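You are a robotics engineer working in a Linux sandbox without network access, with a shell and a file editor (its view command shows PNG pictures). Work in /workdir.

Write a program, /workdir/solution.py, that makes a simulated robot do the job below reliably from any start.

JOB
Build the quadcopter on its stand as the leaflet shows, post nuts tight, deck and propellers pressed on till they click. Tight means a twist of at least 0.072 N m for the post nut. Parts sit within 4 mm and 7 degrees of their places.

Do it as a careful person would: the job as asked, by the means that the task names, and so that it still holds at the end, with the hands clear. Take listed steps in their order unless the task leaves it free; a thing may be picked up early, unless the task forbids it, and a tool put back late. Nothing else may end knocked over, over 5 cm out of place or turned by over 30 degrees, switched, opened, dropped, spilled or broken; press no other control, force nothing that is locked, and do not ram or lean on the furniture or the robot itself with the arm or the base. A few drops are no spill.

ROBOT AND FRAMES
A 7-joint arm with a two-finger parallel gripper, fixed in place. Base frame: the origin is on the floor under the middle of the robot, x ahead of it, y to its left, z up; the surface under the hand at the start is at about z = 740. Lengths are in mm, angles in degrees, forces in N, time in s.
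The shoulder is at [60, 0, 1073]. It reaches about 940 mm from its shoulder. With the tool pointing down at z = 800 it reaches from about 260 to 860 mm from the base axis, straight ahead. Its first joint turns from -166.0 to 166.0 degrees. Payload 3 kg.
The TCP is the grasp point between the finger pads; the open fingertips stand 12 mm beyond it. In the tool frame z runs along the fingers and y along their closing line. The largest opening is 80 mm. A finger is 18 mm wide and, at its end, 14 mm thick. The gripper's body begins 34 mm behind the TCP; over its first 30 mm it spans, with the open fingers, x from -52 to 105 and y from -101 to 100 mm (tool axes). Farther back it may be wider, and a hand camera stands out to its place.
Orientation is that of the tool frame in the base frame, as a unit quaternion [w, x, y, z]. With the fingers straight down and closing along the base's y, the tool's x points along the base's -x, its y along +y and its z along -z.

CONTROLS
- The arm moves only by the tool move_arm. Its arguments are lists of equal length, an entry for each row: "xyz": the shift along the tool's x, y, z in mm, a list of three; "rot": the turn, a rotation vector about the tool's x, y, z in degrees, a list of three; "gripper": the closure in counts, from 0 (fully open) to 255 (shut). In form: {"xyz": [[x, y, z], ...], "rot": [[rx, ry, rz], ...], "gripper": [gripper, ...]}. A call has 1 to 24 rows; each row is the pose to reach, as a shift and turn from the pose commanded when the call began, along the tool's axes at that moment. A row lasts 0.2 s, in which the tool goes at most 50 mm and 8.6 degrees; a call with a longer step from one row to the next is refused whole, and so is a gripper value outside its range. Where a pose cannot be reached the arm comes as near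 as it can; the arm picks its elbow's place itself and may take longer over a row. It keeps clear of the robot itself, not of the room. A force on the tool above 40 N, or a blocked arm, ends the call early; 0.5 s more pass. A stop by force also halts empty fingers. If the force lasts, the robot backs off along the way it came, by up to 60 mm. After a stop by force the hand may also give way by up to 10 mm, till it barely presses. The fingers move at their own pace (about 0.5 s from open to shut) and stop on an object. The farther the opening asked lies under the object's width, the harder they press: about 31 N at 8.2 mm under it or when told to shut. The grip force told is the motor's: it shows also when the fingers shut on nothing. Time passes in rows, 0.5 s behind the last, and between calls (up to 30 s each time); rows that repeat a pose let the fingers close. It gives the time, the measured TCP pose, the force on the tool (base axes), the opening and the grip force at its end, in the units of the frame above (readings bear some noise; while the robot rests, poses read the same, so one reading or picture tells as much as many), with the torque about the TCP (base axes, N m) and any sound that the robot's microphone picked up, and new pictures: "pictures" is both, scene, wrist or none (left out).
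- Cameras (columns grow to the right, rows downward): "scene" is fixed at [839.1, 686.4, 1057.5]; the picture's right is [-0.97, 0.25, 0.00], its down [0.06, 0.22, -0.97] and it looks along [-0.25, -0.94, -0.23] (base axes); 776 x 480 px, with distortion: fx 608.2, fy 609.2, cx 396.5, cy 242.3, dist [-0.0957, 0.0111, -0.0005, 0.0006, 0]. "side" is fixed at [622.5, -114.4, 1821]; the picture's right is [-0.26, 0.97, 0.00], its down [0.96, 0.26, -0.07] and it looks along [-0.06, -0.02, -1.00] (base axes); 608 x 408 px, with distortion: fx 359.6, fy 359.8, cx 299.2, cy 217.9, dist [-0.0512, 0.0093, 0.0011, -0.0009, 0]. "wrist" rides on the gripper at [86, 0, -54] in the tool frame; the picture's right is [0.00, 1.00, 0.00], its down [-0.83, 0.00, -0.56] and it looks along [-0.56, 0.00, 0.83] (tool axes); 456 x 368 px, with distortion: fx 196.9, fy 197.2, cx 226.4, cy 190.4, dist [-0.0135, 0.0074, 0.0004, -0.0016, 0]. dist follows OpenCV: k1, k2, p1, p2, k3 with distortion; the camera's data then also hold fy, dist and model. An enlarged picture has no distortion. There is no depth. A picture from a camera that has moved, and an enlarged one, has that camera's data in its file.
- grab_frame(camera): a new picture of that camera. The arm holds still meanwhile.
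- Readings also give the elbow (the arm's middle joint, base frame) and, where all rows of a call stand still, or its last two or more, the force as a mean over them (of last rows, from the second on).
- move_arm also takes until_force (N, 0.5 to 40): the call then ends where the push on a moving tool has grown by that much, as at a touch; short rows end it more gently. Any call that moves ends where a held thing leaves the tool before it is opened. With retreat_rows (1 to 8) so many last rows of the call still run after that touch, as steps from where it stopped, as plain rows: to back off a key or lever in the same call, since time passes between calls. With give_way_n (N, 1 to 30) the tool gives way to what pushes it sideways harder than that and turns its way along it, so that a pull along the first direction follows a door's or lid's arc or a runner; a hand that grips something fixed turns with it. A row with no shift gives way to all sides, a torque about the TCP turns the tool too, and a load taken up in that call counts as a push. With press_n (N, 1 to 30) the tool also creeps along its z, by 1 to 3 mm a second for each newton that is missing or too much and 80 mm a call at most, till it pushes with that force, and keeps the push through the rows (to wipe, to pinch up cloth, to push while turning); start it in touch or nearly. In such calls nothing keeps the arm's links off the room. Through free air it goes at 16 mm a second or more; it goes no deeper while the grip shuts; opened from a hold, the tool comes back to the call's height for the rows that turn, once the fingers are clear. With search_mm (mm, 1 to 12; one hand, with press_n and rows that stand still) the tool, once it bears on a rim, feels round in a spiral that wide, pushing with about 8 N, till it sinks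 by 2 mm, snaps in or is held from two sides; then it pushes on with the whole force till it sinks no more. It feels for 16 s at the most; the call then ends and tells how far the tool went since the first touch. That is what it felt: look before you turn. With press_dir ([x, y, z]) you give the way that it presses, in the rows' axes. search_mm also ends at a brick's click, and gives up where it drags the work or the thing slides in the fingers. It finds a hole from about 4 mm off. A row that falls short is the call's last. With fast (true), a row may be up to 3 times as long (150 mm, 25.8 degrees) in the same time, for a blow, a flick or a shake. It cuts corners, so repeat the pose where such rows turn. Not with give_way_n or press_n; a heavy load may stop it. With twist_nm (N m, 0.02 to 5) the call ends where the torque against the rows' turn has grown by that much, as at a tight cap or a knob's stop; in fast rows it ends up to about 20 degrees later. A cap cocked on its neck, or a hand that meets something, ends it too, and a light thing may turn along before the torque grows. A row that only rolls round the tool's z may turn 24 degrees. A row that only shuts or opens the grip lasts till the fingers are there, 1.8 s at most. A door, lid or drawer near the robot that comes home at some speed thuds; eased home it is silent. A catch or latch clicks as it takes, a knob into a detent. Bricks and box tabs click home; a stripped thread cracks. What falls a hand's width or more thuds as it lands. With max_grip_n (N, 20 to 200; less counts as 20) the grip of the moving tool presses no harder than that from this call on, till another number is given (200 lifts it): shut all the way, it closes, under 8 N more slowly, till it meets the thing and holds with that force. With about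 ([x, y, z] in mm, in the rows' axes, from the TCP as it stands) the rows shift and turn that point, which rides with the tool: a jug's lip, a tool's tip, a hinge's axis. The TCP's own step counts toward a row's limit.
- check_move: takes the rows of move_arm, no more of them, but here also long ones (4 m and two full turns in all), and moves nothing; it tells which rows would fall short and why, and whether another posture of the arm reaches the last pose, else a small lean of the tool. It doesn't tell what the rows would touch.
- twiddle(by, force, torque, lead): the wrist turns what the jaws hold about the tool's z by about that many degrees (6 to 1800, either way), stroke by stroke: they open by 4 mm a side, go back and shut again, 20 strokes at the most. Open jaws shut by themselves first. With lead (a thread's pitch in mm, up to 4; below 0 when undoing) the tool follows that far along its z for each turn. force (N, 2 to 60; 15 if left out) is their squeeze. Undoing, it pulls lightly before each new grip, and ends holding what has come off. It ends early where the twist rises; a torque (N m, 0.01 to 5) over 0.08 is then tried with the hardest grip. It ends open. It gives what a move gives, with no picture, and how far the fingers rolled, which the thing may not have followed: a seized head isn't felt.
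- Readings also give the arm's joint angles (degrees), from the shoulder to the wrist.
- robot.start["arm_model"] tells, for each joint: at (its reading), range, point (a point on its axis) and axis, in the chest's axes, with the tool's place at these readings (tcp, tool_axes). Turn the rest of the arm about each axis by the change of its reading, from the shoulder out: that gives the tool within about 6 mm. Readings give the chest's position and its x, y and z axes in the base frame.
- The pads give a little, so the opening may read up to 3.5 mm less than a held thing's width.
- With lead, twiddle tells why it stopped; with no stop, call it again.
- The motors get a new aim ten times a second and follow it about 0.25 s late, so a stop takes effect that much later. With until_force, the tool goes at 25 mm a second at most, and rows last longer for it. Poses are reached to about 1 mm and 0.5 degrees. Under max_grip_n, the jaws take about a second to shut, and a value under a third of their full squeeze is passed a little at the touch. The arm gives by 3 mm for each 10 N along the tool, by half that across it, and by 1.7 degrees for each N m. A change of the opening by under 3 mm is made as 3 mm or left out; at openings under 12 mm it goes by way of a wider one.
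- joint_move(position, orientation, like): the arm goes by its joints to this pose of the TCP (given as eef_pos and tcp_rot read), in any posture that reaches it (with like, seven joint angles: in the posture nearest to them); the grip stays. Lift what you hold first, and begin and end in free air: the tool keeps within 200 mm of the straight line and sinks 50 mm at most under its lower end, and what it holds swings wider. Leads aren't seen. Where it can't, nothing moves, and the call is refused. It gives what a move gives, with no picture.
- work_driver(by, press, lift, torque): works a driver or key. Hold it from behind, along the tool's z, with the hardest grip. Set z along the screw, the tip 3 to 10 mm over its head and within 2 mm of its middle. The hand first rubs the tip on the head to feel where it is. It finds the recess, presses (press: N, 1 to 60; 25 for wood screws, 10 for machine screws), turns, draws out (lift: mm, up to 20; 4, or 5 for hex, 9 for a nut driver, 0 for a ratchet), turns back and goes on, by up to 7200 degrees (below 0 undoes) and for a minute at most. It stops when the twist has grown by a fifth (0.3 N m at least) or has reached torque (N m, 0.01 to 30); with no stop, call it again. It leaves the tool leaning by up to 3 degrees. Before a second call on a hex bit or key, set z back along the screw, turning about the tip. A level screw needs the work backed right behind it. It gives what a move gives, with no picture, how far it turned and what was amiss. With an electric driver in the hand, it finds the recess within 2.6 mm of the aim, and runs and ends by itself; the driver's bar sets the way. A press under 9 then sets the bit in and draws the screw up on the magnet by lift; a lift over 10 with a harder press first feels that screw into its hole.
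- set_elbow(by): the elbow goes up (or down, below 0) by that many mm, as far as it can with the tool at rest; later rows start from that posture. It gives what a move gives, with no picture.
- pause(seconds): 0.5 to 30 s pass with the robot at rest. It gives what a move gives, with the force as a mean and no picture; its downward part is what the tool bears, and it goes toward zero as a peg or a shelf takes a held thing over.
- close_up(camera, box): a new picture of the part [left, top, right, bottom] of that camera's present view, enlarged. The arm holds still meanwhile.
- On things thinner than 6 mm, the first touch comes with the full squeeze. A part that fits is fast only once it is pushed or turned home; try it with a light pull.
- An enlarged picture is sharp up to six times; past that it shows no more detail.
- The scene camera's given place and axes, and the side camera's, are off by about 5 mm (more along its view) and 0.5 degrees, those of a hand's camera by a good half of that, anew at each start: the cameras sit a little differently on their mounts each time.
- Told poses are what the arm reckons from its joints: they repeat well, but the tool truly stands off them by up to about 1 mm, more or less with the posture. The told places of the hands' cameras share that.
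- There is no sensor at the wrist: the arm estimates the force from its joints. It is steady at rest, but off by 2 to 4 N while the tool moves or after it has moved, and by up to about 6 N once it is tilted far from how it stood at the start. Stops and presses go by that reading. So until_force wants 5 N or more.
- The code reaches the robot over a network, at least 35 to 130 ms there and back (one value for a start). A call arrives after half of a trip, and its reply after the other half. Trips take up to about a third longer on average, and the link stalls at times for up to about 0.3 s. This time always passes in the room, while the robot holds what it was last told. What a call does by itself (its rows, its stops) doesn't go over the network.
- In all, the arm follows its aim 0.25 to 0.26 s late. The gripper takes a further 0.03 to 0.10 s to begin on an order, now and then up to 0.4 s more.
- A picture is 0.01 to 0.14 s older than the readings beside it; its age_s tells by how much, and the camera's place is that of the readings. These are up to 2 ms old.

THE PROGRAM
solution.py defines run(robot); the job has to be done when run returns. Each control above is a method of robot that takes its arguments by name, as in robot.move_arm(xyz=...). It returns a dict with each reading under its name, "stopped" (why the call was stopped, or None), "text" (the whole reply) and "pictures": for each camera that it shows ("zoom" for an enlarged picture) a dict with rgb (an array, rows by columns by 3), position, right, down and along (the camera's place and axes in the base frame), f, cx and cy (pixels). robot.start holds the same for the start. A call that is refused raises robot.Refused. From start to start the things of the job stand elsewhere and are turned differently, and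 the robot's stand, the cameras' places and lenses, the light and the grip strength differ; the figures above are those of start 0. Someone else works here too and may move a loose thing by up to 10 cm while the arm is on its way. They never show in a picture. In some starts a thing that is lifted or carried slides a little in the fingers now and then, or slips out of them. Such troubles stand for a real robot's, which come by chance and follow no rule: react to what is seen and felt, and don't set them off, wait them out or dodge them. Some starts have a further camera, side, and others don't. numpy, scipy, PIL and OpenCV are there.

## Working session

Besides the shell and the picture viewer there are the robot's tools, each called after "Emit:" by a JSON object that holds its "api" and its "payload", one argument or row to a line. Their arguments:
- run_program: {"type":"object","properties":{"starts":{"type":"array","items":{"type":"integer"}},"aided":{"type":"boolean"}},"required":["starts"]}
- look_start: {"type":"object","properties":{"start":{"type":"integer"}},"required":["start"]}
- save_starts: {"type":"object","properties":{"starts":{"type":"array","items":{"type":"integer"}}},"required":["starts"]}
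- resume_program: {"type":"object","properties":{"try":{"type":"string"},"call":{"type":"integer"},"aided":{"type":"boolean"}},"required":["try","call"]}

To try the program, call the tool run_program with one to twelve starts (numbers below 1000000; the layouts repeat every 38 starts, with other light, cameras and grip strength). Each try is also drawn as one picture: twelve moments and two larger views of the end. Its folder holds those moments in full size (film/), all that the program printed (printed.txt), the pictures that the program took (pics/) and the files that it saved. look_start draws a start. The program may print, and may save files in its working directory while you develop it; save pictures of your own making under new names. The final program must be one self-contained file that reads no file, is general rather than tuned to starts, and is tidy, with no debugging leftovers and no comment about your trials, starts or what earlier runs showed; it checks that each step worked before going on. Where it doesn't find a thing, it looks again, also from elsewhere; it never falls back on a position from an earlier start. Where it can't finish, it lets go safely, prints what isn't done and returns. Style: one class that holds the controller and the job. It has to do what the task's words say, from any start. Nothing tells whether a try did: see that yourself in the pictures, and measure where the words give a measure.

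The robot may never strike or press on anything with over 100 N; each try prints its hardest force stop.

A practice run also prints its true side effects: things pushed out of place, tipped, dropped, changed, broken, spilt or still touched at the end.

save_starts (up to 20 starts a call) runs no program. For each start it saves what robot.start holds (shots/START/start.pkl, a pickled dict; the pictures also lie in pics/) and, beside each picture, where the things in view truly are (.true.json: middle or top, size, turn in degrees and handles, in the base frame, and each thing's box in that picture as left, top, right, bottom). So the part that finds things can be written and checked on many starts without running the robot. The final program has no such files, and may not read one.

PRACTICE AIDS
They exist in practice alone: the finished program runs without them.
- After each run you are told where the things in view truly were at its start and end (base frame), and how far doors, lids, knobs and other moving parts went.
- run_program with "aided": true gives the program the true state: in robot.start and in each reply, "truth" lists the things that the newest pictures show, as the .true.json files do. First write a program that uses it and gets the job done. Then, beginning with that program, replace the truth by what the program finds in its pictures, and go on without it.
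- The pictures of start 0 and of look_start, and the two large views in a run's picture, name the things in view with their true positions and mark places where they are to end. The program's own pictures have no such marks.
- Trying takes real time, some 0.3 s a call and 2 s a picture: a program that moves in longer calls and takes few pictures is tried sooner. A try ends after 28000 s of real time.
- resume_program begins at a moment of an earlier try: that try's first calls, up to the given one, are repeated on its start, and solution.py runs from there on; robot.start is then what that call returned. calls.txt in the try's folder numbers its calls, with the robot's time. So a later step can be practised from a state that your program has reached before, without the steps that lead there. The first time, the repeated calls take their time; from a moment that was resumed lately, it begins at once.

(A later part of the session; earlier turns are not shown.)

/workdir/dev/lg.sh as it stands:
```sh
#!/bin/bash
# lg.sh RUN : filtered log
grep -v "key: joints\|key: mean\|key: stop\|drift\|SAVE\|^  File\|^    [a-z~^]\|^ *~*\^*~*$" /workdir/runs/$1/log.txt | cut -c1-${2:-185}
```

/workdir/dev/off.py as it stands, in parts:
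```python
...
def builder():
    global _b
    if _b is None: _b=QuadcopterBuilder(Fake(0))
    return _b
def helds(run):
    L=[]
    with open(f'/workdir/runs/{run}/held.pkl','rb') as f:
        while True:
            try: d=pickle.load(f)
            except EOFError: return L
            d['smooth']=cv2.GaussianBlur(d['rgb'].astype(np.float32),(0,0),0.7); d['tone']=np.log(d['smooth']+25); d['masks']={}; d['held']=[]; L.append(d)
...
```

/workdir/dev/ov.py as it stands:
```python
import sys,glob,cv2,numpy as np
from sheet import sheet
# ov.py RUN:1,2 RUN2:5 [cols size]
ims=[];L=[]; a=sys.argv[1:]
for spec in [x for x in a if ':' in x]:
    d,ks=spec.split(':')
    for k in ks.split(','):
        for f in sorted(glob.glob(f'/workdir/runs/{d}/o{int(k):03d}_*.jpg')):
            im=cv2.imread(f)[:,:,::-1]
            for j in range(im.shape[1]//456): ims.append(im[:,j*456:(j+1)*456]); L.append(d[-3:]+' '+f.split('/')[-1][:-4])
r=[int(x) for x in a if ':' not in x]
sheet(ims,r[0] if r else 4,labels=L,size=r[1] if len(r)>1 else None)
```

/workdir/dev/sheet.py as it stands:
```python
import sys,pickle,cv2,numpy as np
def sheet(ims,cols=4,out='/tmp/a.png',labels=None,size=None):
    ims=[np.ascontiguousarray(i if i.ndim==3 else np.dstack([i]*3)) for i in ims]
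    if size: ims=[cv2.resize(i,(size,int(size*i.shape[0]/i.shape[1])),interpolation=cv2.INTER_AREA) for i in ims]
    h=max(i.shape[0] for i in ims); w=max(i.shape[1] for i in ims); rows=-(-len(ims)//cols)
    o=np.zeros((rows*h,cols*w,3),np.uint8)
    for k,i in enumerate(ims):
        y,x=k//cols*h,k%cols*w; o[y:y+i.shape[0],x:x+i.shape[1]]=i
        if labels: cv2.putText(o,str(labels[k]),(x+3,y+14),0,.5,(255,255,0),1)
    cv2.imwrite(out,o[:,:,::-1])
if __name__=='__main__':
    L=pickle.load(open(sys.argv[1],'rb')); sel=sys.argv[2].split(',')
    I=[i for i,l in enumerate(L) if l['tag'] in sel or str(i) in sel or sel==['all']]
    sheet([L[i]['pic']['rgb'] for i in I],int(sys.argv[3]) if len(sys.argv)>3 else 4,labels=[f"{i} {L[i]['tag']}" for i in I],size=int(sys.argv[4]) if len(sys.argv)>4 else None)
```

```bash
cd /workdir; dev/lg.sh 015_start5 170 | tail -22; dev/lg.sh 015_start4 170 | grep "held autopilot"; L=$(dev/lg.sh 015_start5 200 | grep "held white" | tail -5 | sed 's/.* o\([0-9]*\).*/\1/' | tr '\n' ',' | sed 's/,$//'); A=$(dev/lg.sh 015_start4 200 | grep "held autop" | head -2| sed 's/.* o\([0-9]*\).*/\1/' | tr '\n' ',' | sed 's/,$//'); dev/py dev/ov.py 015_start5:$L 015_start4:81,$A 4 400
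```

```text
[1032 t1747]   held white propeller w 13.3 d [ 0.04 -0.03  0.04] dp [-0.08 -0.21 -0.05] fits 1 shown 0.88 o167 
[1036 t1754]   held white propeller w 13.3 d [ 0.01 -0.13  0.01] dp [ 0.01 -0.   -0.08] fits 1 shown 0.87 o168 
[1037 t1754]   base red arm [ 0. -0.  0.  0.  0.  0.] shown 0.00 o169
[1037 t1754] SETBACK the red arm does not look as it should
[1044 t1762]   held white propeller w 13.3 d [ 0.04  0.07 -0.04] dp [ 0.03  0.04 -0.01] fits 1 shown 0.84 o170 
[1047 t1767]   descend left 0.21 err [-0.56  0.21 -0.22  0.02  0.12  0.07] F [-1.1 -1.5  0.1]
[1049 t1769] set down white propeller [  96. -308.    0.] yaw -134.8 tilt 0.1
[1056 t1778] locate white propeller [  63.89 -196.33   -0.57] yaw 45.2 tilt 0.1 moved 0.7 fits 3 shown 0.93 o171
[1056 t1778] grasp white propeller grip [-0.  0. 14.] yaw -0 lean 0 w 14 o 24
[1065 t1792]   descend left 0.34 err [-0.12 -0.48 -0.34 -0.02 -0.26 -0.23] F [-0.5 -1.5 -0.2]
[1068 t1796]   held white propeller w 12.9 d [ 0.06 -0.12  0.18] dp [-0.42 -0.12 -0.1 ] fits 1 shown 0.81 o172 TRUE [-0.1 -0.6 -1.1] tilt 2
[1074 t1805]   held white propeller w 12.6 d [-0.01 -0.08  0.14] dp [0.48 0.24 0.03] fits 43 shown 0.45 o173 TRUE [-1.3  0.  -0.9] tilt 1
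[1075 t1805]   base red arm [ 0. -0.  0.  0.  0.  0.] shown 0.00 o174
[1075 t1805] SETBACK the red arm does not look as it should
[1081 t1812]   held white propeller w 12.6 d [-0. -0.  0.] dp [0. 0. 0.] fits 43 shown 0.28 o175 TRUE [-1.7  0.1 -1.2] tilt 0
[1081 t1812] SETBACK the white propeller does not sit in the fingers as it should
[1085 t1816]   held white propeller w 12.6 d [-0. -0.  0.] dp [0. 0. 0.] fits 43 shown 0.32 o176 TRUE [-1.   0.2 -0.4] tilt 0
[1085 t1816] SETBACK the white propeller does not sit in the fingers as it should
[1089 t1820]   held white propeller w 12.6 d [-0. -0.  0.] dp [0. 0. 0.] fits 43 shown 0.23 o177 TRUE [-1.1 -0.1 -0.9] tilt 0
[1089 t1820] SETBACK the white propeller does not sit in the fingers as it should
[1089 t1820] Traceback (most recent call last):
quad.Setback: the white propeller could not be fitted
[849 t1617]   held autopilot w 52.8 d [ 0.1   0.16 -0.82] dp [-0.5  -0.07 -0.04] fits 43 shown 0.48 o126 TRUE [ 1.3  1.8 -1.9] tilt 2
[853 t1628]   held autopilot w 52.8 d [ 0.07 -0.04 -0.55] dp [-0.2   0.17 -0.03] fits 43 shown 0.45 o127 TRUE [ 1.5 -0.4 -2. ] tilt 3
[857 t1631]   held autopilot w 52.8 d [ 0.08 -0.04 -0.34] dp [-0.01 -0.03 -0.02] fits 43 shown 0.52 o129 TRUE [ 1.9 -0.8 -1.9] tilt 3
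```

View /tmp/a.png

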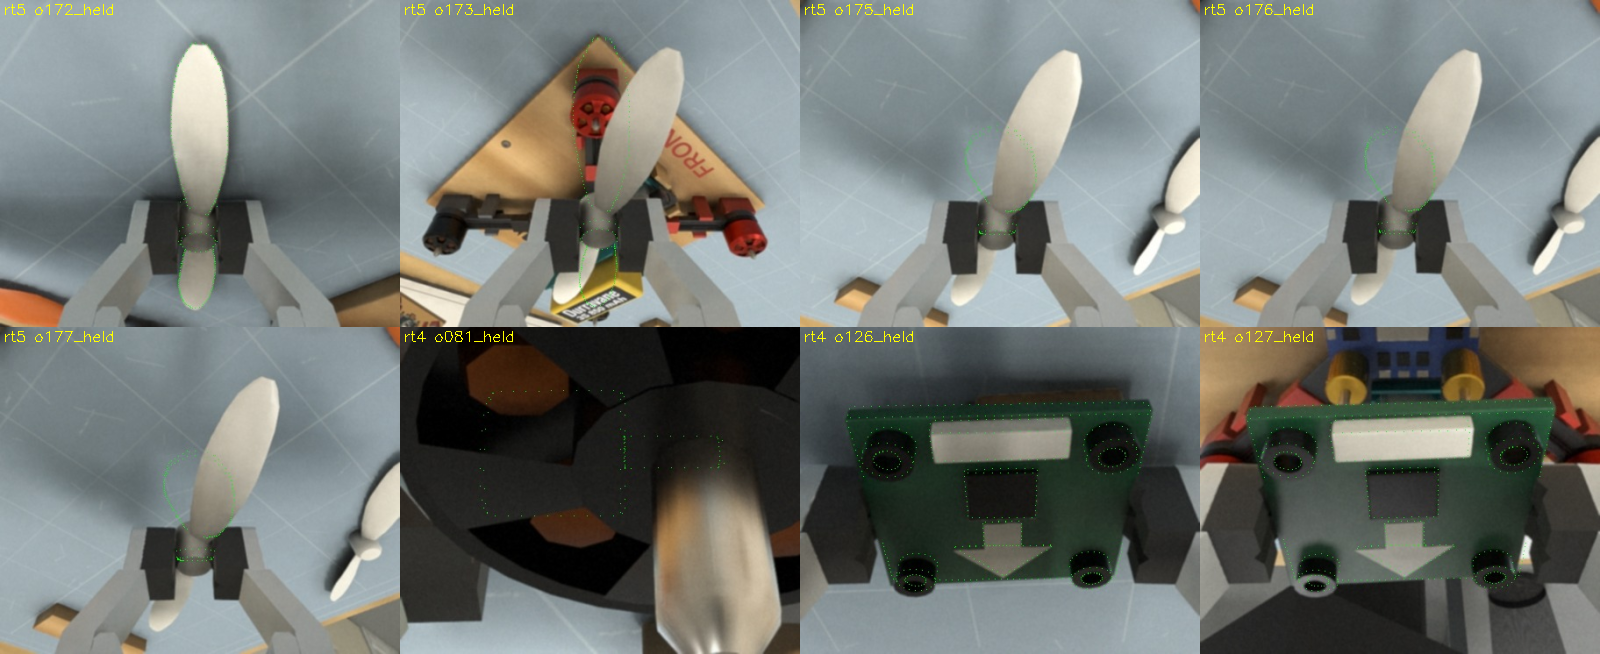

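```bash
cd /workdir; dev/py - <<'E'
import re,numpy as np,collections
D=collections.defaultdict(list)
for n in (4,8,11,5):
    last=None
    for l in open(f'/workdir/runs/015_start{n}/log.txt'):
        m=re.search(r'descend left (\S+)',l)
        if m: last=float(m[1])
        m=re.search(r'inspect (.*?) \[(.*?)\] shown (\S+)',l)
        if m: D[m[1].split()[-1]].append([*map(float,m[2].split()),float(m[3]),last])
np.set_printoptions(precision=2,suppress=True,linewidth=200)
for k,v in D.items():
    v=np.array(v); print(f'{k:10s}','mean',v.mean(0),'\n           maxdev',np.abs(v-v.mean(0)).max(0))
E
cat dev/dims.py | head -40; dev/py - <<'E'
from off import *
b=builder(); H=[h for h in helds('015_start8') if h['kind']=='deck']
import glob
F=sorted(glob.glob('/workdir/runs/015_start8/o*loc_deck.jpg')+glob.glob('/workdir/runs/015_start8/o*insp.jpg')[-2:-1])
im=np.vstack([cv2.imread(f) for f in F]); cv2.imwrite('/tmp/a.png',cv2.resize(im,None,fx=1.6,fy=1.6,interpolation=cv2.INTER_CUBIC))
E
```

```text
plate      mean [ 0.07 -0.1   0.09  0.07 -0.14 -0.08  0.88  1.2 ] 
           maxdev [0.76 0.15 0.29 0.12 0.22 0.2  0.04 0.11]
arm        mean [-0.27  0.03  0.49  0.26 -0.32  0.07  0.78  0.87] 
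           maxdev [1.03 0.71 0.5  0.45 0.68 1.15 0.05 0.61]
board      mean [ 0.31 -0.11  0.6   0.32 -0.26  0.36  0.89  2.06] 
           maxdev [1.37 1.24 0.52 0.44 0.78 0.25 0.06 0.61]
nut        mean [ 0.05  0.13  1.11  0.09 -0.05  0.    0.91  6.21] 
           maxdev [1.8  1.46 0.74 0.3  0.44 0.06 0.05 0.81]
camera     mean [-0.1  -0.03  0.06  0.11  0.15  0.26  0.96  1.09] 
           maxdev [0.37 0.85 0.21 0.13 0.32 0.29 0.06 0.45]
autopilot  mean [-0.03  0.07  0.62  0.02  0.06  0.    0.9   1.78] 
           maxdev [0.32 0.22 0.49 0.22 0.67 0.28 0.03 0.21]
deck       mean [-0.29 -0.06  1.94 -0.04 -0.01  0.06  0.77  4.44] 
           maxdev [0.39 0.77 0.26 0.18 0.99 0.14 0.05 0.46]
battery    mean [-0.17  0.23  0.61 -0.11  0.56 -0.07  0.89  1.84] 
           maxdev [0.05 0.21 0.49 0.2  0.77 0.07 0.05 0.25]
import sys; sys.path.insert(0,'/workdir/dev')
from fitdev import *
DIAGONALS=(45,135,225,315); CORNERS=[(1,1),(-1,1),(-1,-1),(1,-1)]
def guide(gap,half,z0,top,flare,rise,colour,th=3): return wall([(gap,z0),(gap+th,z0),(gap+th,top-rise),(gap,top-rise)],half,colour)+wall([(gap,top-rise),(gap+th,top-rise),(gap+th+flare,top),(gap+flare,top)],half,colour)
def stand(h,t,bx,by,bz,mr,mh,mz,gr,gg,gh,gz,eg,eh,ez,sx,sg,sh,fl,ri):
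    s=slab(h,h,0,t,'wood')+slab(bx,by,t,bz,'wood')
    for yaw in DIAGONALS:
        c='red' if yaw in(45,315) else 'grey'
        s+=around([yaw],slab(mh,mh,t,mz,c,x=mr))
        s+=around([yaw],moved(pose(x=gr),around((90,270),guide(gg,gh,t,gz,fl,ri,c))))
    s+=around((0,180),guide(eg,eh,t,ez,fl,ri,'wood'))
    for x in(-sx,sx): s+=moved(pose(x=x),around((90,270),guide(sg,sh,t,ez,fl,ri,'wood')))
    return s
def plate(hx,hy,t,pp,pr,pz,pt,pc,ip,ir,iz,gx,gh,gz,ch,px,pg,pz2,fl,ri,th,hl):
    s=rounded(hx,hy,0,t,5,'black',False)+slab(gh,gh,t,gz,'green',x=gx)+slab(ch,ch,gz,gz+.6,'black',x=gx)
    for a,b in CORNERS: s+=lathe([(pr,t),(pr,pz-pc),(pt,pz)],'steel',a*pp,b*pp)+lathe([(ir,t),(ir,iz-1),(ir-.6,iz)],'black',a*ip,b*ip)
    return s+moved(pose(x=px),around((0,90,180,270),guide(pg,hl,t,pz2,fl,ri,'teal',th)))
def arm(x0,hy,t,h1,r1,h2,r2,s0,s1,sy,sz,mx,pr,mr,mz,mt,sr,top):
    return box(x0,mx,-hy,hy,0,t,'black')+disc(r1,t,'hole',h1)+disc(r2,t,'hole',h2)+box(s0,s1,-sy,sy,0,sz,'red')+lathe([(pr,0),(pr,t)],'black',mx)+lathe([(mr,t+2),(mr,mz-1.5),(mt,mz)],'red',mx)+lathe([(sr,mz),(sr,top-1.5),(1,top)],'steel',mx)
def power(h,t,p,r1,r2,c,cz):
    s=slab(h,h,0,t,'blue')+slab(c,c,t,cz,'steel')
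    for a,b in CORNERS: s+=disc(r1,t,'hole',a*p,b*p)+disc(r2,t,'brass',a*p,b*p)
    return s
def auto(h,t,p,r1,r2,gz,c,cx,cz,w0,w1,wy,wz,a0,a1,a2,ay,by):
    s=slab(h,h,0,t,'green')+slab(c,c,t,cz,'black',x=cx)+box(w0,w1,-wy,wy,t,wz,'white')+prism([(a0,0),(a1,ay),(a1,-ay)],t,t+.04,'white')+box(a2,a1,-by,by,t,t+.04,'white')
    for a,b in CORNERS: s+=disc(r1,gz,'hole',a*p,b*p)+lathe([(r2,t),(r2,gz)],'black',a*p,b*p)
    return s
def deck(hx,hy,t,p,r,gx,gy,top,fl,ri,th,lx,ly):
    s=slab(hx,hy,0,t,'teal')+around((0,180),guide(gx,ly,t,top,fl,ri,'teal',th))+around((90,270),guide(gy,lx,t,top,fl,ri,'teal',th))
    for a,b in CORNERS: s+=disc(r,t,'hole',a*p,b*p)
    return s
def nut(r,h,c,sr,top,tc,tr,br): return lathe([(r-c,0),(r,c),(r,h-c),(r-c,h)],'brass')+lathe([(sr,h),(sr,top-tc),(tr,top)],'steel')+moved(pose(roll=180),disc(br,0,'hole'))
def cam(hx,hy,h,lr,lz,lx): return rounded(hx,hy,0,h,1.5,'white')+moved(pose(z=lz,pitch=90),lathe([(lr,hx),(lr,lx-1),(lr-1,lx)],'black'))
def bat(hx,hy,h,lx,ly): return rounded(hx,hy,0,h,2.5,'yellow')+slab(lx,ly,h,h+.04,'black')
def prop(r,h,rt,top): return lathe([(r,0),(r,h),(rt,top)],'white')
LA=pickle.load(open('/workdir/runs/004_start7/log.pkl','rb'))[:37]; LB=pickle.load(open('/workdir/runs/005_start7/log.pkl','rb')); LC=pickle.load(open('/workdir/runs/006_start7/log.pkl','rb'))
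def views(tag,Ls=(LA,LB,LC)): return [mkview(l['pic']) for L in Ls for l in L if l['tag'].startswith(tag) and not l['last']['stopped']]
```

View /tmp/a.png

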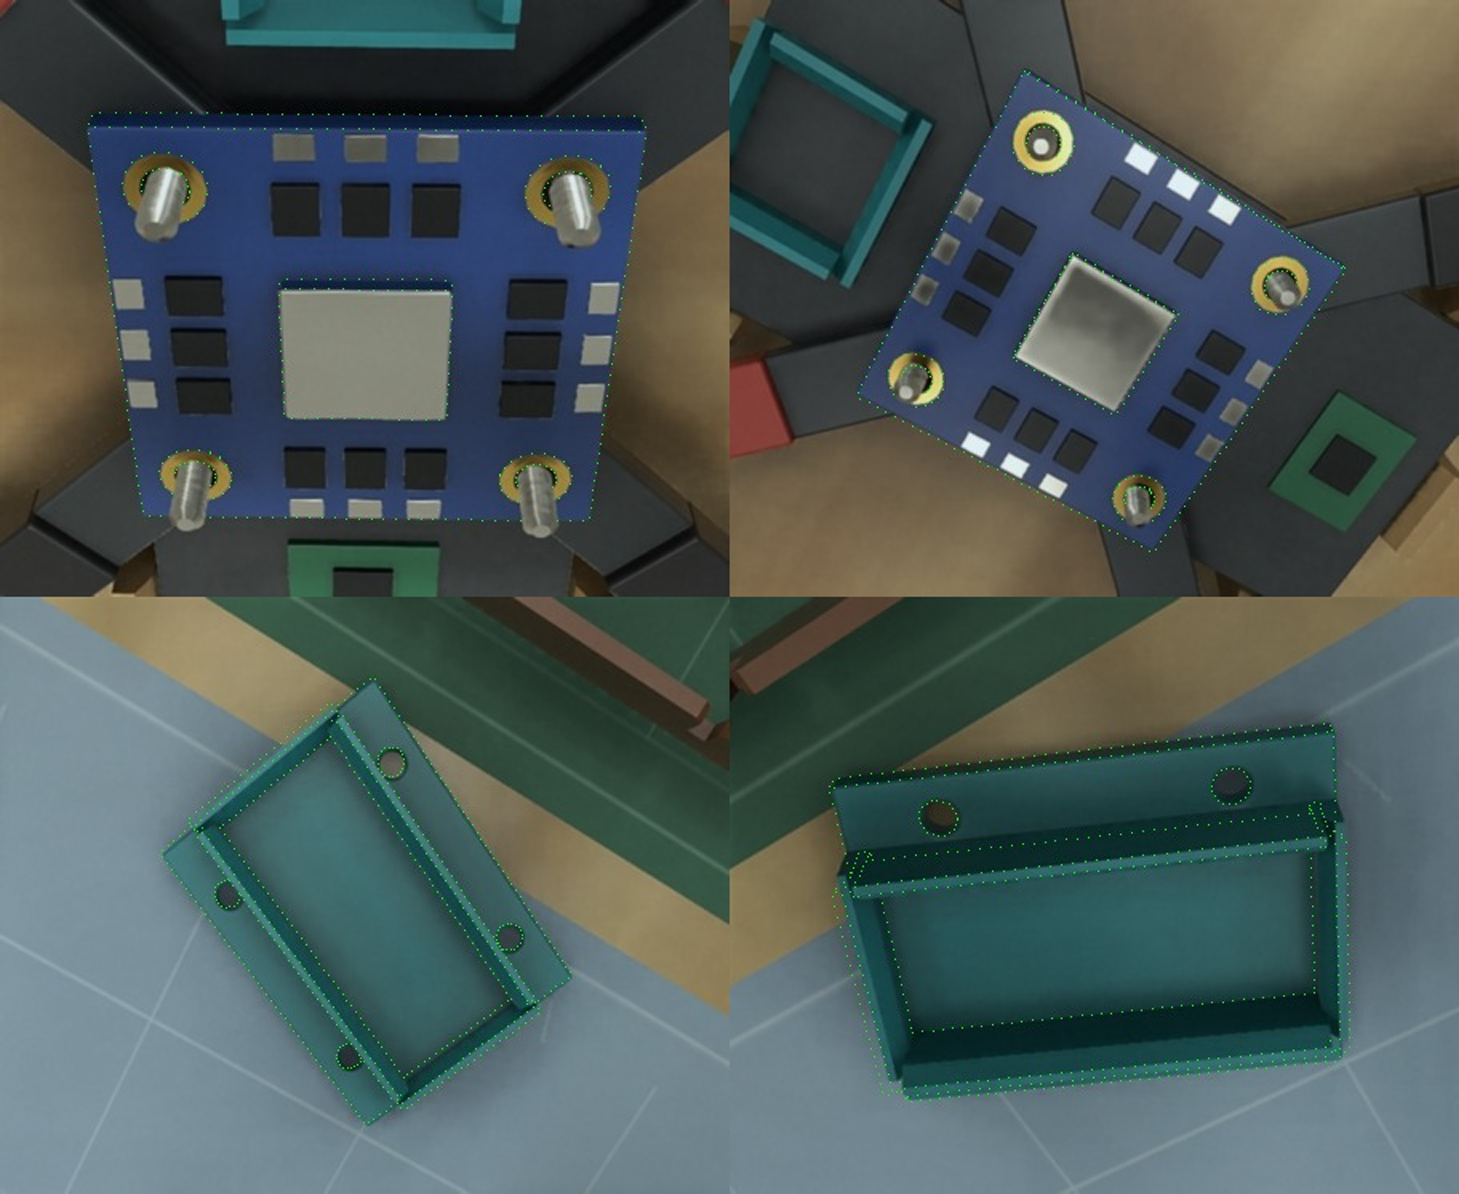

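```bash
cd /workdir; wc -l dev/*.py; cat solution.py; cat dev/mk.sh
```

```text
    46 dev/ba.py
   116 dev/devrun.py
    37 dev/dims.py
     7 dev/ed.py
    87 dev/fitdev.py
   131 dev/geo.py
    94 dev/lib.py
    90 dev/off.py
    12 dev/ov.py
   318 dev/p1.py
   550 dev/p2.py
   107 dev/p3.py
   377 dev/p4.py
    74 dev/p5.py
    41 dev/plan.py
  1426 dev/quad.py
    12 dev/shapes.py
    14 dev/sheet.py
    20 dev/why.py
  3559 total
import sys; sys.path.insert(0,'/workdir/dev')
from devrun import *
def run(robot): whole(robot)
#!/bin/bash
cd /workdir/dev; cat p1.py p2.py p3.py p4.py p5.py > quad.py
```

```bash
cd /workdir; cat dev/p1.py
```

```text
"""Builds the quadcopter on its stand, step by step as the leaflet shows.

The hand camera finds the parts by colour and measures them by fitting the edges of
simple solid models to enlarged pictures. Lengths are in mm, angles in degrees.
"""
import itertools

import cv2
import numpy as np
from scipy.ndimage import binary_opening
from scipy.spatial import ConvexHull, cKDTree
from scipy.spatial.transform import Rotation


# ---------------------------------------------------------------- poses

def pose(x=0.0, y=0.0, z=0.0, yaw=0.0, pitch=0.0, roll=0.0):
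    """A 4 x 4 pose from a place and three turns."""
    T = np.eye(4)
    T[:3, :3] = Rotation.from_euler("ZYX", [yaw, pitch, roll], degrees=True).as_matrix()
    T[:3, 3] = x, y, z
    return T


def nudge(step):
    """A pose from a shift and a rotation vector."""
    T = np.eye(4)
    T[:3, :3] = cv2.Rodrigues(np.radians(np.asarray(step[3:6], float)))[0]
    T[:3, 3] = step[:3]
    return T


def step_of(T):
    """The shift and rotation vector of a pose."""
    return np.r_[T[:3, 3], Rotation.from_matrix(T[:3, :3]).as_rotvec(degrees=True)]


def raised(T, height):
    return pose(z=height) @ T


def apply(T, points):
    return np.asarray(points, float) @ T[:3, :3].T + T[:3, 3]


def yaw_of(T):
    """The heading of a pose, read from its y axis."""
    return np.degrees(np.arctan2(-T[0, 1], T[1, 1]))


def slant_of(direction):
    """The angle between a direction and the vertical."""
    return np.degrees(np.arctan2(np.hypot(direction[0], direction[1]), abs(direction[2])))


def wrap(angle):
    return (angle + 180.0) % 360.0 - 180.0


def project(view, points):
    """Pixels of points that are given in the camera's axes."""
    return points[..., :2] / np.maximum(points[..., 2:], 1.0) * view["f"] + view["centre"]


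inv, norm = np.linalg.inv, np.linalg.norm


# ---------------------------------------------------------------- shapes: lists of (corners, colour) of convex solids

def prism(outline, z0, z1, colour):
    return [(np.array([(x, y, z) for x, y in outline for z in (z0, z1)], float), colour)]


def box(x0, x1, y0, y1, z0, z1, colour):
    return prism([(x0, y0), (x1, y0), (x1, y1), (x0, y1)], z0, z1, colour)


def slab(half_x, half_y, z0, z1, colour, x=0.0, y=0.0):
    return box(x - half_x, x + half_x, y - half_y, y + half_y, z0, z1, colour)


def lathe(profile, colour, x=0.0, y=0.0):
    """A round solid from (radius, z) pairs."""
    turn = np.radians(np.arange(0, 360, 18))
    return [(np.array([(x + r * np.cos(a), y + r * np.sin(a), z) for r, z in profile for a in turn]), colour)]


def disc(radius, z, colour, x=0.0, y=0.0):
    """A flat round mark, such as the mouth of a hole."""
    return lathe([(radius, z), (radius, z + 0.04)], colour, x, y)


def bar(section, half_length, colour):
    """A bar along y from its (x, z) section."""
    return [(np.array([(x, y, z) for x, z in section for y in (-half_length, half_length)], float), colour)]


def guide(gap, thickness, half_length, z0, z1, colour):
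    """An upright wall at x = gap whose top flares outward."""
    far, knee = gap + thickness, z1 - 3.2
    return (bar([(gap, z0), (far, z0), (far, knee), (gap, knee)], half_length, colour)
            + bar([(gap, knee), (far, knee), (gap + 1.9 + min(thickness, 3), z1), (gap + 1.9, z1)],
                  half_length, colour))


def rounded(half_x, half_y, z0, z1, radius, colour, all_round=True):
    """A box with round upright edges, or with all edges round."""
    turn = np.radians(np.arange(0, 91, 22.5))
    points = []
    for lean in turn if all_round else [0.0]:
        r, drop = radius * np.cos(lean), radius * (1 - np.sin(lean)) * all_round
        points += [(sx * (half_x - radius + r * np.cos(a)), sy * (half_y - radius + r * np.sin(a)), z)
                   for a in turn for sx in (-1, 1) for sy in (-1, 1) for z in (z0 + drop, z1 - drop)]
    return [(np.unique(np.round(points, 6), axis=0), colour)]


def moved(T, solids):
    return [(apply(T, points), colour) for points, colour in solids]


def around(yaws, solids):
    return [solid for yaw in yaws for solid in moved(pose(yaw=yaw), solids)]


ENDS, SIDES, QUARTERS = (0, 180), (90, 270), (0, 90, 180, 270)


def stand_shape():
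    shape = slab(101.7, 101.7, 0, 7, "wood") + slab(57.8, 16.8, 7, 19, "wood")
    cradle = {colour: slab(11.7, 11.7, 7, 22, colour, x=113.2)
              + moved(pose(x=84), around(SIDES, guide(7.8, 3, 4.9, 7, 28.5, colour))) for colour in ("red", "grey")}
    shape += around((45, 315), cradle["red"]) + around((135, 225), cradle["grey"])
    shape += around(ENDS, guide(62.4, 3, 7.9, 7, 26, "wood"))
    return shape + around(ENDS, moved(pose(x=52), around(SIDES, guide(28.6, 3, 4.9, 7, 26, "wood"))))


def plate_shape():
    pocket = around(ENDS, guide(9.9, 1.9, 13.5, 3, 9, "teal")) + around(SIDES, guide(9.9, 1.9, 9.9, 3, 11.2, "teal"))
    return (rounded(61.85, 27.9, 0, 3, 5, "black", False) + moved(pose(x=48), pocket)
            + slab(8, 9.95, 3, 4.5, "green", x=-48.1) + slab(4, 4, 4.5, 5.1, "black", x=-48.1)
            + around(QUARTERS, lathe([(2.05, 3), (2.05, 18), (1.1, 19.2)], None, 20, 20)
                     + lathe([(1.45, 3), (1.45, 6.8), (0.85, 7.8)], None, 10, 10)))


def arm_shape(colour):
    return (box(-49.3, 54.8, -6.95, 6.95, 0, 4.1, "black") + disc(1.95, 4.1, None, -44.1) + disc(2.35, 4.1, None, -29.9)
            + slab(7, 7.1, 0, 6.1, colour) + lathe([(14, 0), (14, 4.1)], "black", 54.9)
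            + lathe([(13.6, 6), (13.6, 20.3), (12.35, 21.8)], colour, 54.9)
            + lathe([(1.95, 21.8), (1.95, 29.3), (1, 30.8)], None, 54.9))


def power_shape():
    return (slab(26.95, 26.95, 0, 2.9, "blue") + slab(9, 9, 2.9, 4.7, None)
            + around(QUARTERS, disc(4.3, 2.9, None, 20, 20) + disc(2.4, 2.9, None, 20, 20)))


def autopilot_shape():
    return (slab(26.9, 26.9, 0, 3, "green") + slab(7, 7, 3, 4, "black", x=-6) + box(-26, -19, -12, 12, 3, 6.1, "white")
            + prism([(25.2, 0), (12.8, 11.4), (12.8, -11.4)], 3, 3.04, "white") + box(3.8, 12.8, -4.2, 4.2, 3, 3.04, "white")
            + around(QUARTERS, lathe([(4.55, 3), (4.55, 6.75)], "black", 20, 20) + disc(2.4, 6.75, None, 20, 20)))


def deck_shape():
    return (slab(33.8, 25.95, 0, 3.5, "teal") + around(QUARTERS, disc(2.6, 3.5, None, 20, 20))
            + around(ENDS, guide(30.3, 1.4, 16.4, 3.5, 15.6, "teal"))
            + around(SIDES, guide(13.5, 1.4, 31, 3.5, 15.6, "teal")))


def nut_shape():
    return (lathe([(6.5, 0), (7, 0.5), (7, 15.4), (6.5, 15.9)], "brass") + moved(pose(roll=180), disc(2, 0, None))
            + lathe([(1.8, 15.9), (1.8, 26.8), (0.8, 28.1)], "steel"))


def camera_shape():
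    return (rounded(9.55, 9.55, 0, 21.9, 1.5, "white")
            + moved(pose(z=14.4, pitch=90), lathe([(6.4, 9.5), (6.4, 17.5), (5.4, 18.5)], "black")))


def battery_shape():
    return rounded(29.7, 13.1, 0, 25.9, 2.5, "brass") + slab(25.9, 9.9, 25.9, 25.94, "label")


def propeller_shape(colour, hand):
    sections = [[(r, side * half, 6.1 + hand * side * half * twist + face) for side in (-1, 1) for face in (-0.4, 0.4)]
                for r, half, twist in [(6.5, 3.3, 0.45), (20, 6.1, 0.55), (35, 7.7, 0.42), (48, 6.9, 0.3),
                                       (57, 5.2, 0.22), (63.3, 1.8, 0.16)]]
    blade = [(np.array(a + b), colour) for a, b in zip(sections, sections[1:])]
    return lathe([(7, 0), (7, 11.4), (5.7, 13.6)], colour) + around(ENDS, blade)


def finger_shape(opening):
    """Both fingers and the body behind them, in the tool's axes."""
    finger = (bar([(0, -6), (14, -6), (14, 12), (0, 12)], 9, None)
              + bar([(7, -6), (14, -6), (26, -24), (26, -34), (15, -34), (15, -20)], 10.5, None))
    return around(SIDES, moved(pose(x=opening / 2), finger)) + slab(23, 102, -60, -33, None)


def pads_model():
    """The crisp edges of the black pads on the wide open fingers, in the tool's axes."""
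    edges = edges_of(around(ENDS, box(-8.74, 8.74, 40, 49.39, -4.63, 10.6, None)), 0.5)
    x, y = edges["points"][:, 0], np.abs(edges["points"][:, 1])
    crisp = (y > 42) & ((x > 8.7) | (y < 46.5))
    return {**{key: values[crisp] for key, values in edges.items()}, "hulls": []}


def crossing(planes, points, rays, margin=0.0):
    """Where rays from points enter and leave a convex solid that is grown by a margin."""
    rate = rays @ planes[:, :3].T
    t = (margin - points @ planes[:, :3].T - planes[:, 3]) / np.where(np.abs(rate) < 1e-9, 1e-9, rate)
    return np.where(rate <= -1e-9, t, -1e9).max(1), np.where(rate > -1e-9, t, 1e9).min(1)


def planes_of(solids):
    return [np.unique(np.round(ConvexHull(points).equations, 5), axis=0) for points, _ in solids]


def hidden(hulls, points, eye, margin):
    """Which points an eye cannot see behind some solids."""
    covered = np.zeros(len(points), bool)
    for planes in hulls:
        enter, leave = crossing(planes, points, eye - points, margin)
        covered |= np.maximum(enter, 0) < np.minimum(leave, 1)
    return covered


def edges_of(solids, spacing):
    """Points along the edges of a shape, with the edges' directions and their two faces. Flush seams are left out."""
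    hulls, kept = planes_of(solids), []
    for points, colour in solids:
        hull, rows = ConvexHull(points), []
        mark = np.ptp(points, axis=0).min() < 0.1
        for i, (corners, neighbours) in enumerate(zip(hull.simplices, hull.neighbors)):
            for k, j in enumerate(neighbours):
                n1, n2 = hull.equations[i, :3], hull.equations[j, :3]
                a, b = points[np.delete(corners, k)]
                length = norm(b - a)
                if j < i or n1 @ n2 > 0.9999 or length < 0.2:
                    continue
                count = max(1, round(length / spacing))
                rows += [[*(a + t * (b - a)), *((b - a) / length), *n1, *n2, length / count / spacing / (1 + mark)]
                         for t in (np.arange(count) + 0.5) / count]
        rows = np.array(rows)
        for planes, (other, shade) in zip(hulls, solids):
            for a, b in ((6, 9), (9, 6)) if other is not points and shade == colour else ():
                beyond = rows[:, :3] + 0.25 * rows[:, a:a + 3]
                under, over = ((beyond + lift * rows[:, b:b + 3]) @ planes[:, :3].T + planes[:, 3] for lift in (-0.2, 0.3))
                rows = rows[(under.max(1) > 0) | (over.max(1) < 0)]
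        kept.append(rows)
    rows = np.vstack(kept)
    return {"points": rows[:, :3], "along": rows[:, 3:6], "n1": rows[:, 6:9], "n2": rows[:, 9:12], "weight": rows[:, 12]}


def skin_of(solids, cell):
    """A shape from above, on a grid: its top points, their colours, and a ring of points just outside it."""
    corners = np.vstack([points for points, _ in solids])
    xs, ys = (np.arange(corners[:, k].min() - 4.5 * cell, corners[:, k].max() + 5 * cell, cell) for k in (0, 1))
    grid = np.array([(x, y, 0.0) for x in xs for y in ys])
    top, colours = np.full(len(grid), -1e9), np.full(len(grid), None)
    for planes, (_, colour) in zip(planes_of(solids), solids):
        enter, leave = crossing(planes, grid, np.array([[0.0, 0.0, 1.0]]))
        over = (enter < leave) & (leave > top - 0.01)
        top[over], colours[over] = leave[over], colour
    inside = top > -1e9
    away = cv2.distanceTransform((~inside).reshape(len(xs), -1).astype(np.uint8), cv2.DIST_L2, 3).ravel()
    grid[:, 2] = np.where(inside, top, np.median(top[inside]))
    return grid[inside], colours[inside], grid[(away > 1.8) & (away < 3.2)]


def model_of(solids, spacing=1.5):
    """All that the vision and the tests for room need to know of a shape."""
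    model = edges_of(solids, spacing)
    thick = [solid for solid in solids if np.ptp(solid[0], axis=0).min() > 0.1]
    cloud = np.vstack([skin_of(thick, 2 * spacing)[0], model["points"]])
    cloud = cloud[np.unique(np.floor(cloud / (1.5 * spacing)), axis=0, return_index=True)[1]]
    corners = np.vstack([points for points, _ in solids])
    return {**model, "solids": solids, "hulls": planes_of(thick), "cloud": cloud,
            "corners": corners, "middle": (corners.min(0) + corners.max(0)) / 2}


def pattern_of(solids, cell):
    """Points at which a shape shows its colours from above, and points beside it that should not show them."""
    points, colours, ring = skin_of(solids, cell)
    names = sorted({c for c in colours if c}, key=lambda name: -np.sum(colours == name))
    groups = {name: points[colours == name] for name in names}
    weights = np.array([len(group) for group in groups.values()]) ** 0.5
    others = np.vstack([ring, points[colours != names[0]]])
    depth = norm(groups[names[0]][:, None, :2] - others[None, :, :2], axis=2).min(1)
    mixed = np.random.default_rng(0).permutation
    return {"groups": {name: mixed(group)[:70] for name, group in groups.items()}, "weights": weights / weights.sum(),
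            "ring": mixed(ring)[:70], "anchor": groups[names[0]][depth.argmax()], "cell": cell,
            "middle": (points.min(0) + points.max(0)) / 2}


def span_of(image, least=300):
    """The convex outline of the large patches of a map, filled."""
    _, labels, stats, _ = cv2.connectedComponentsWithStats(image.astype(np.uint8))
    cells = np.argwhere(image & (stats[labels, cv2.CC_STAT_AREA] > least))[:, ::-1]
    span = np.zeros(image.shape, np.uint8)
    if len(cells):
        cv2.fillConvexPoly(span, cv2.convexHull(cells.astype(np.int32)), 1)
    return span > 0


def grown(image, cells):
    """A map grown, or shrunk, by some cells."""
    change = cv2.dilate if cells > 0 else cv2.erode
    return change(image.astype(np.uint8), np.ones((2 * abs(cells) + 1,) * 2, np.uint8)) > 0


def grips(width, tips, xs=(0,), yaws=ENDS, leans=(0,)):
    """Ways to hold a part, as (tool pose in its axes, width), with the fingers' lowest corner at the height of a tip."""
    ways = []
    for lean, tip, x, yaw in itertools.product(leans, tips, xs, yaws):
        T = pose(yaw=yaw, pitch=lean) @ pose(pitch=180)
        T[:2, 3] = (x, 0) - apply(T, (np.clip(-0.3 * lean, -9, 9), 0, 12))[:2]
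        T[2, 3] = tip - apply(T, (-9 * np.sign(lean), 0, 12))[2]
        ways.append((T, width))
    return ways
```

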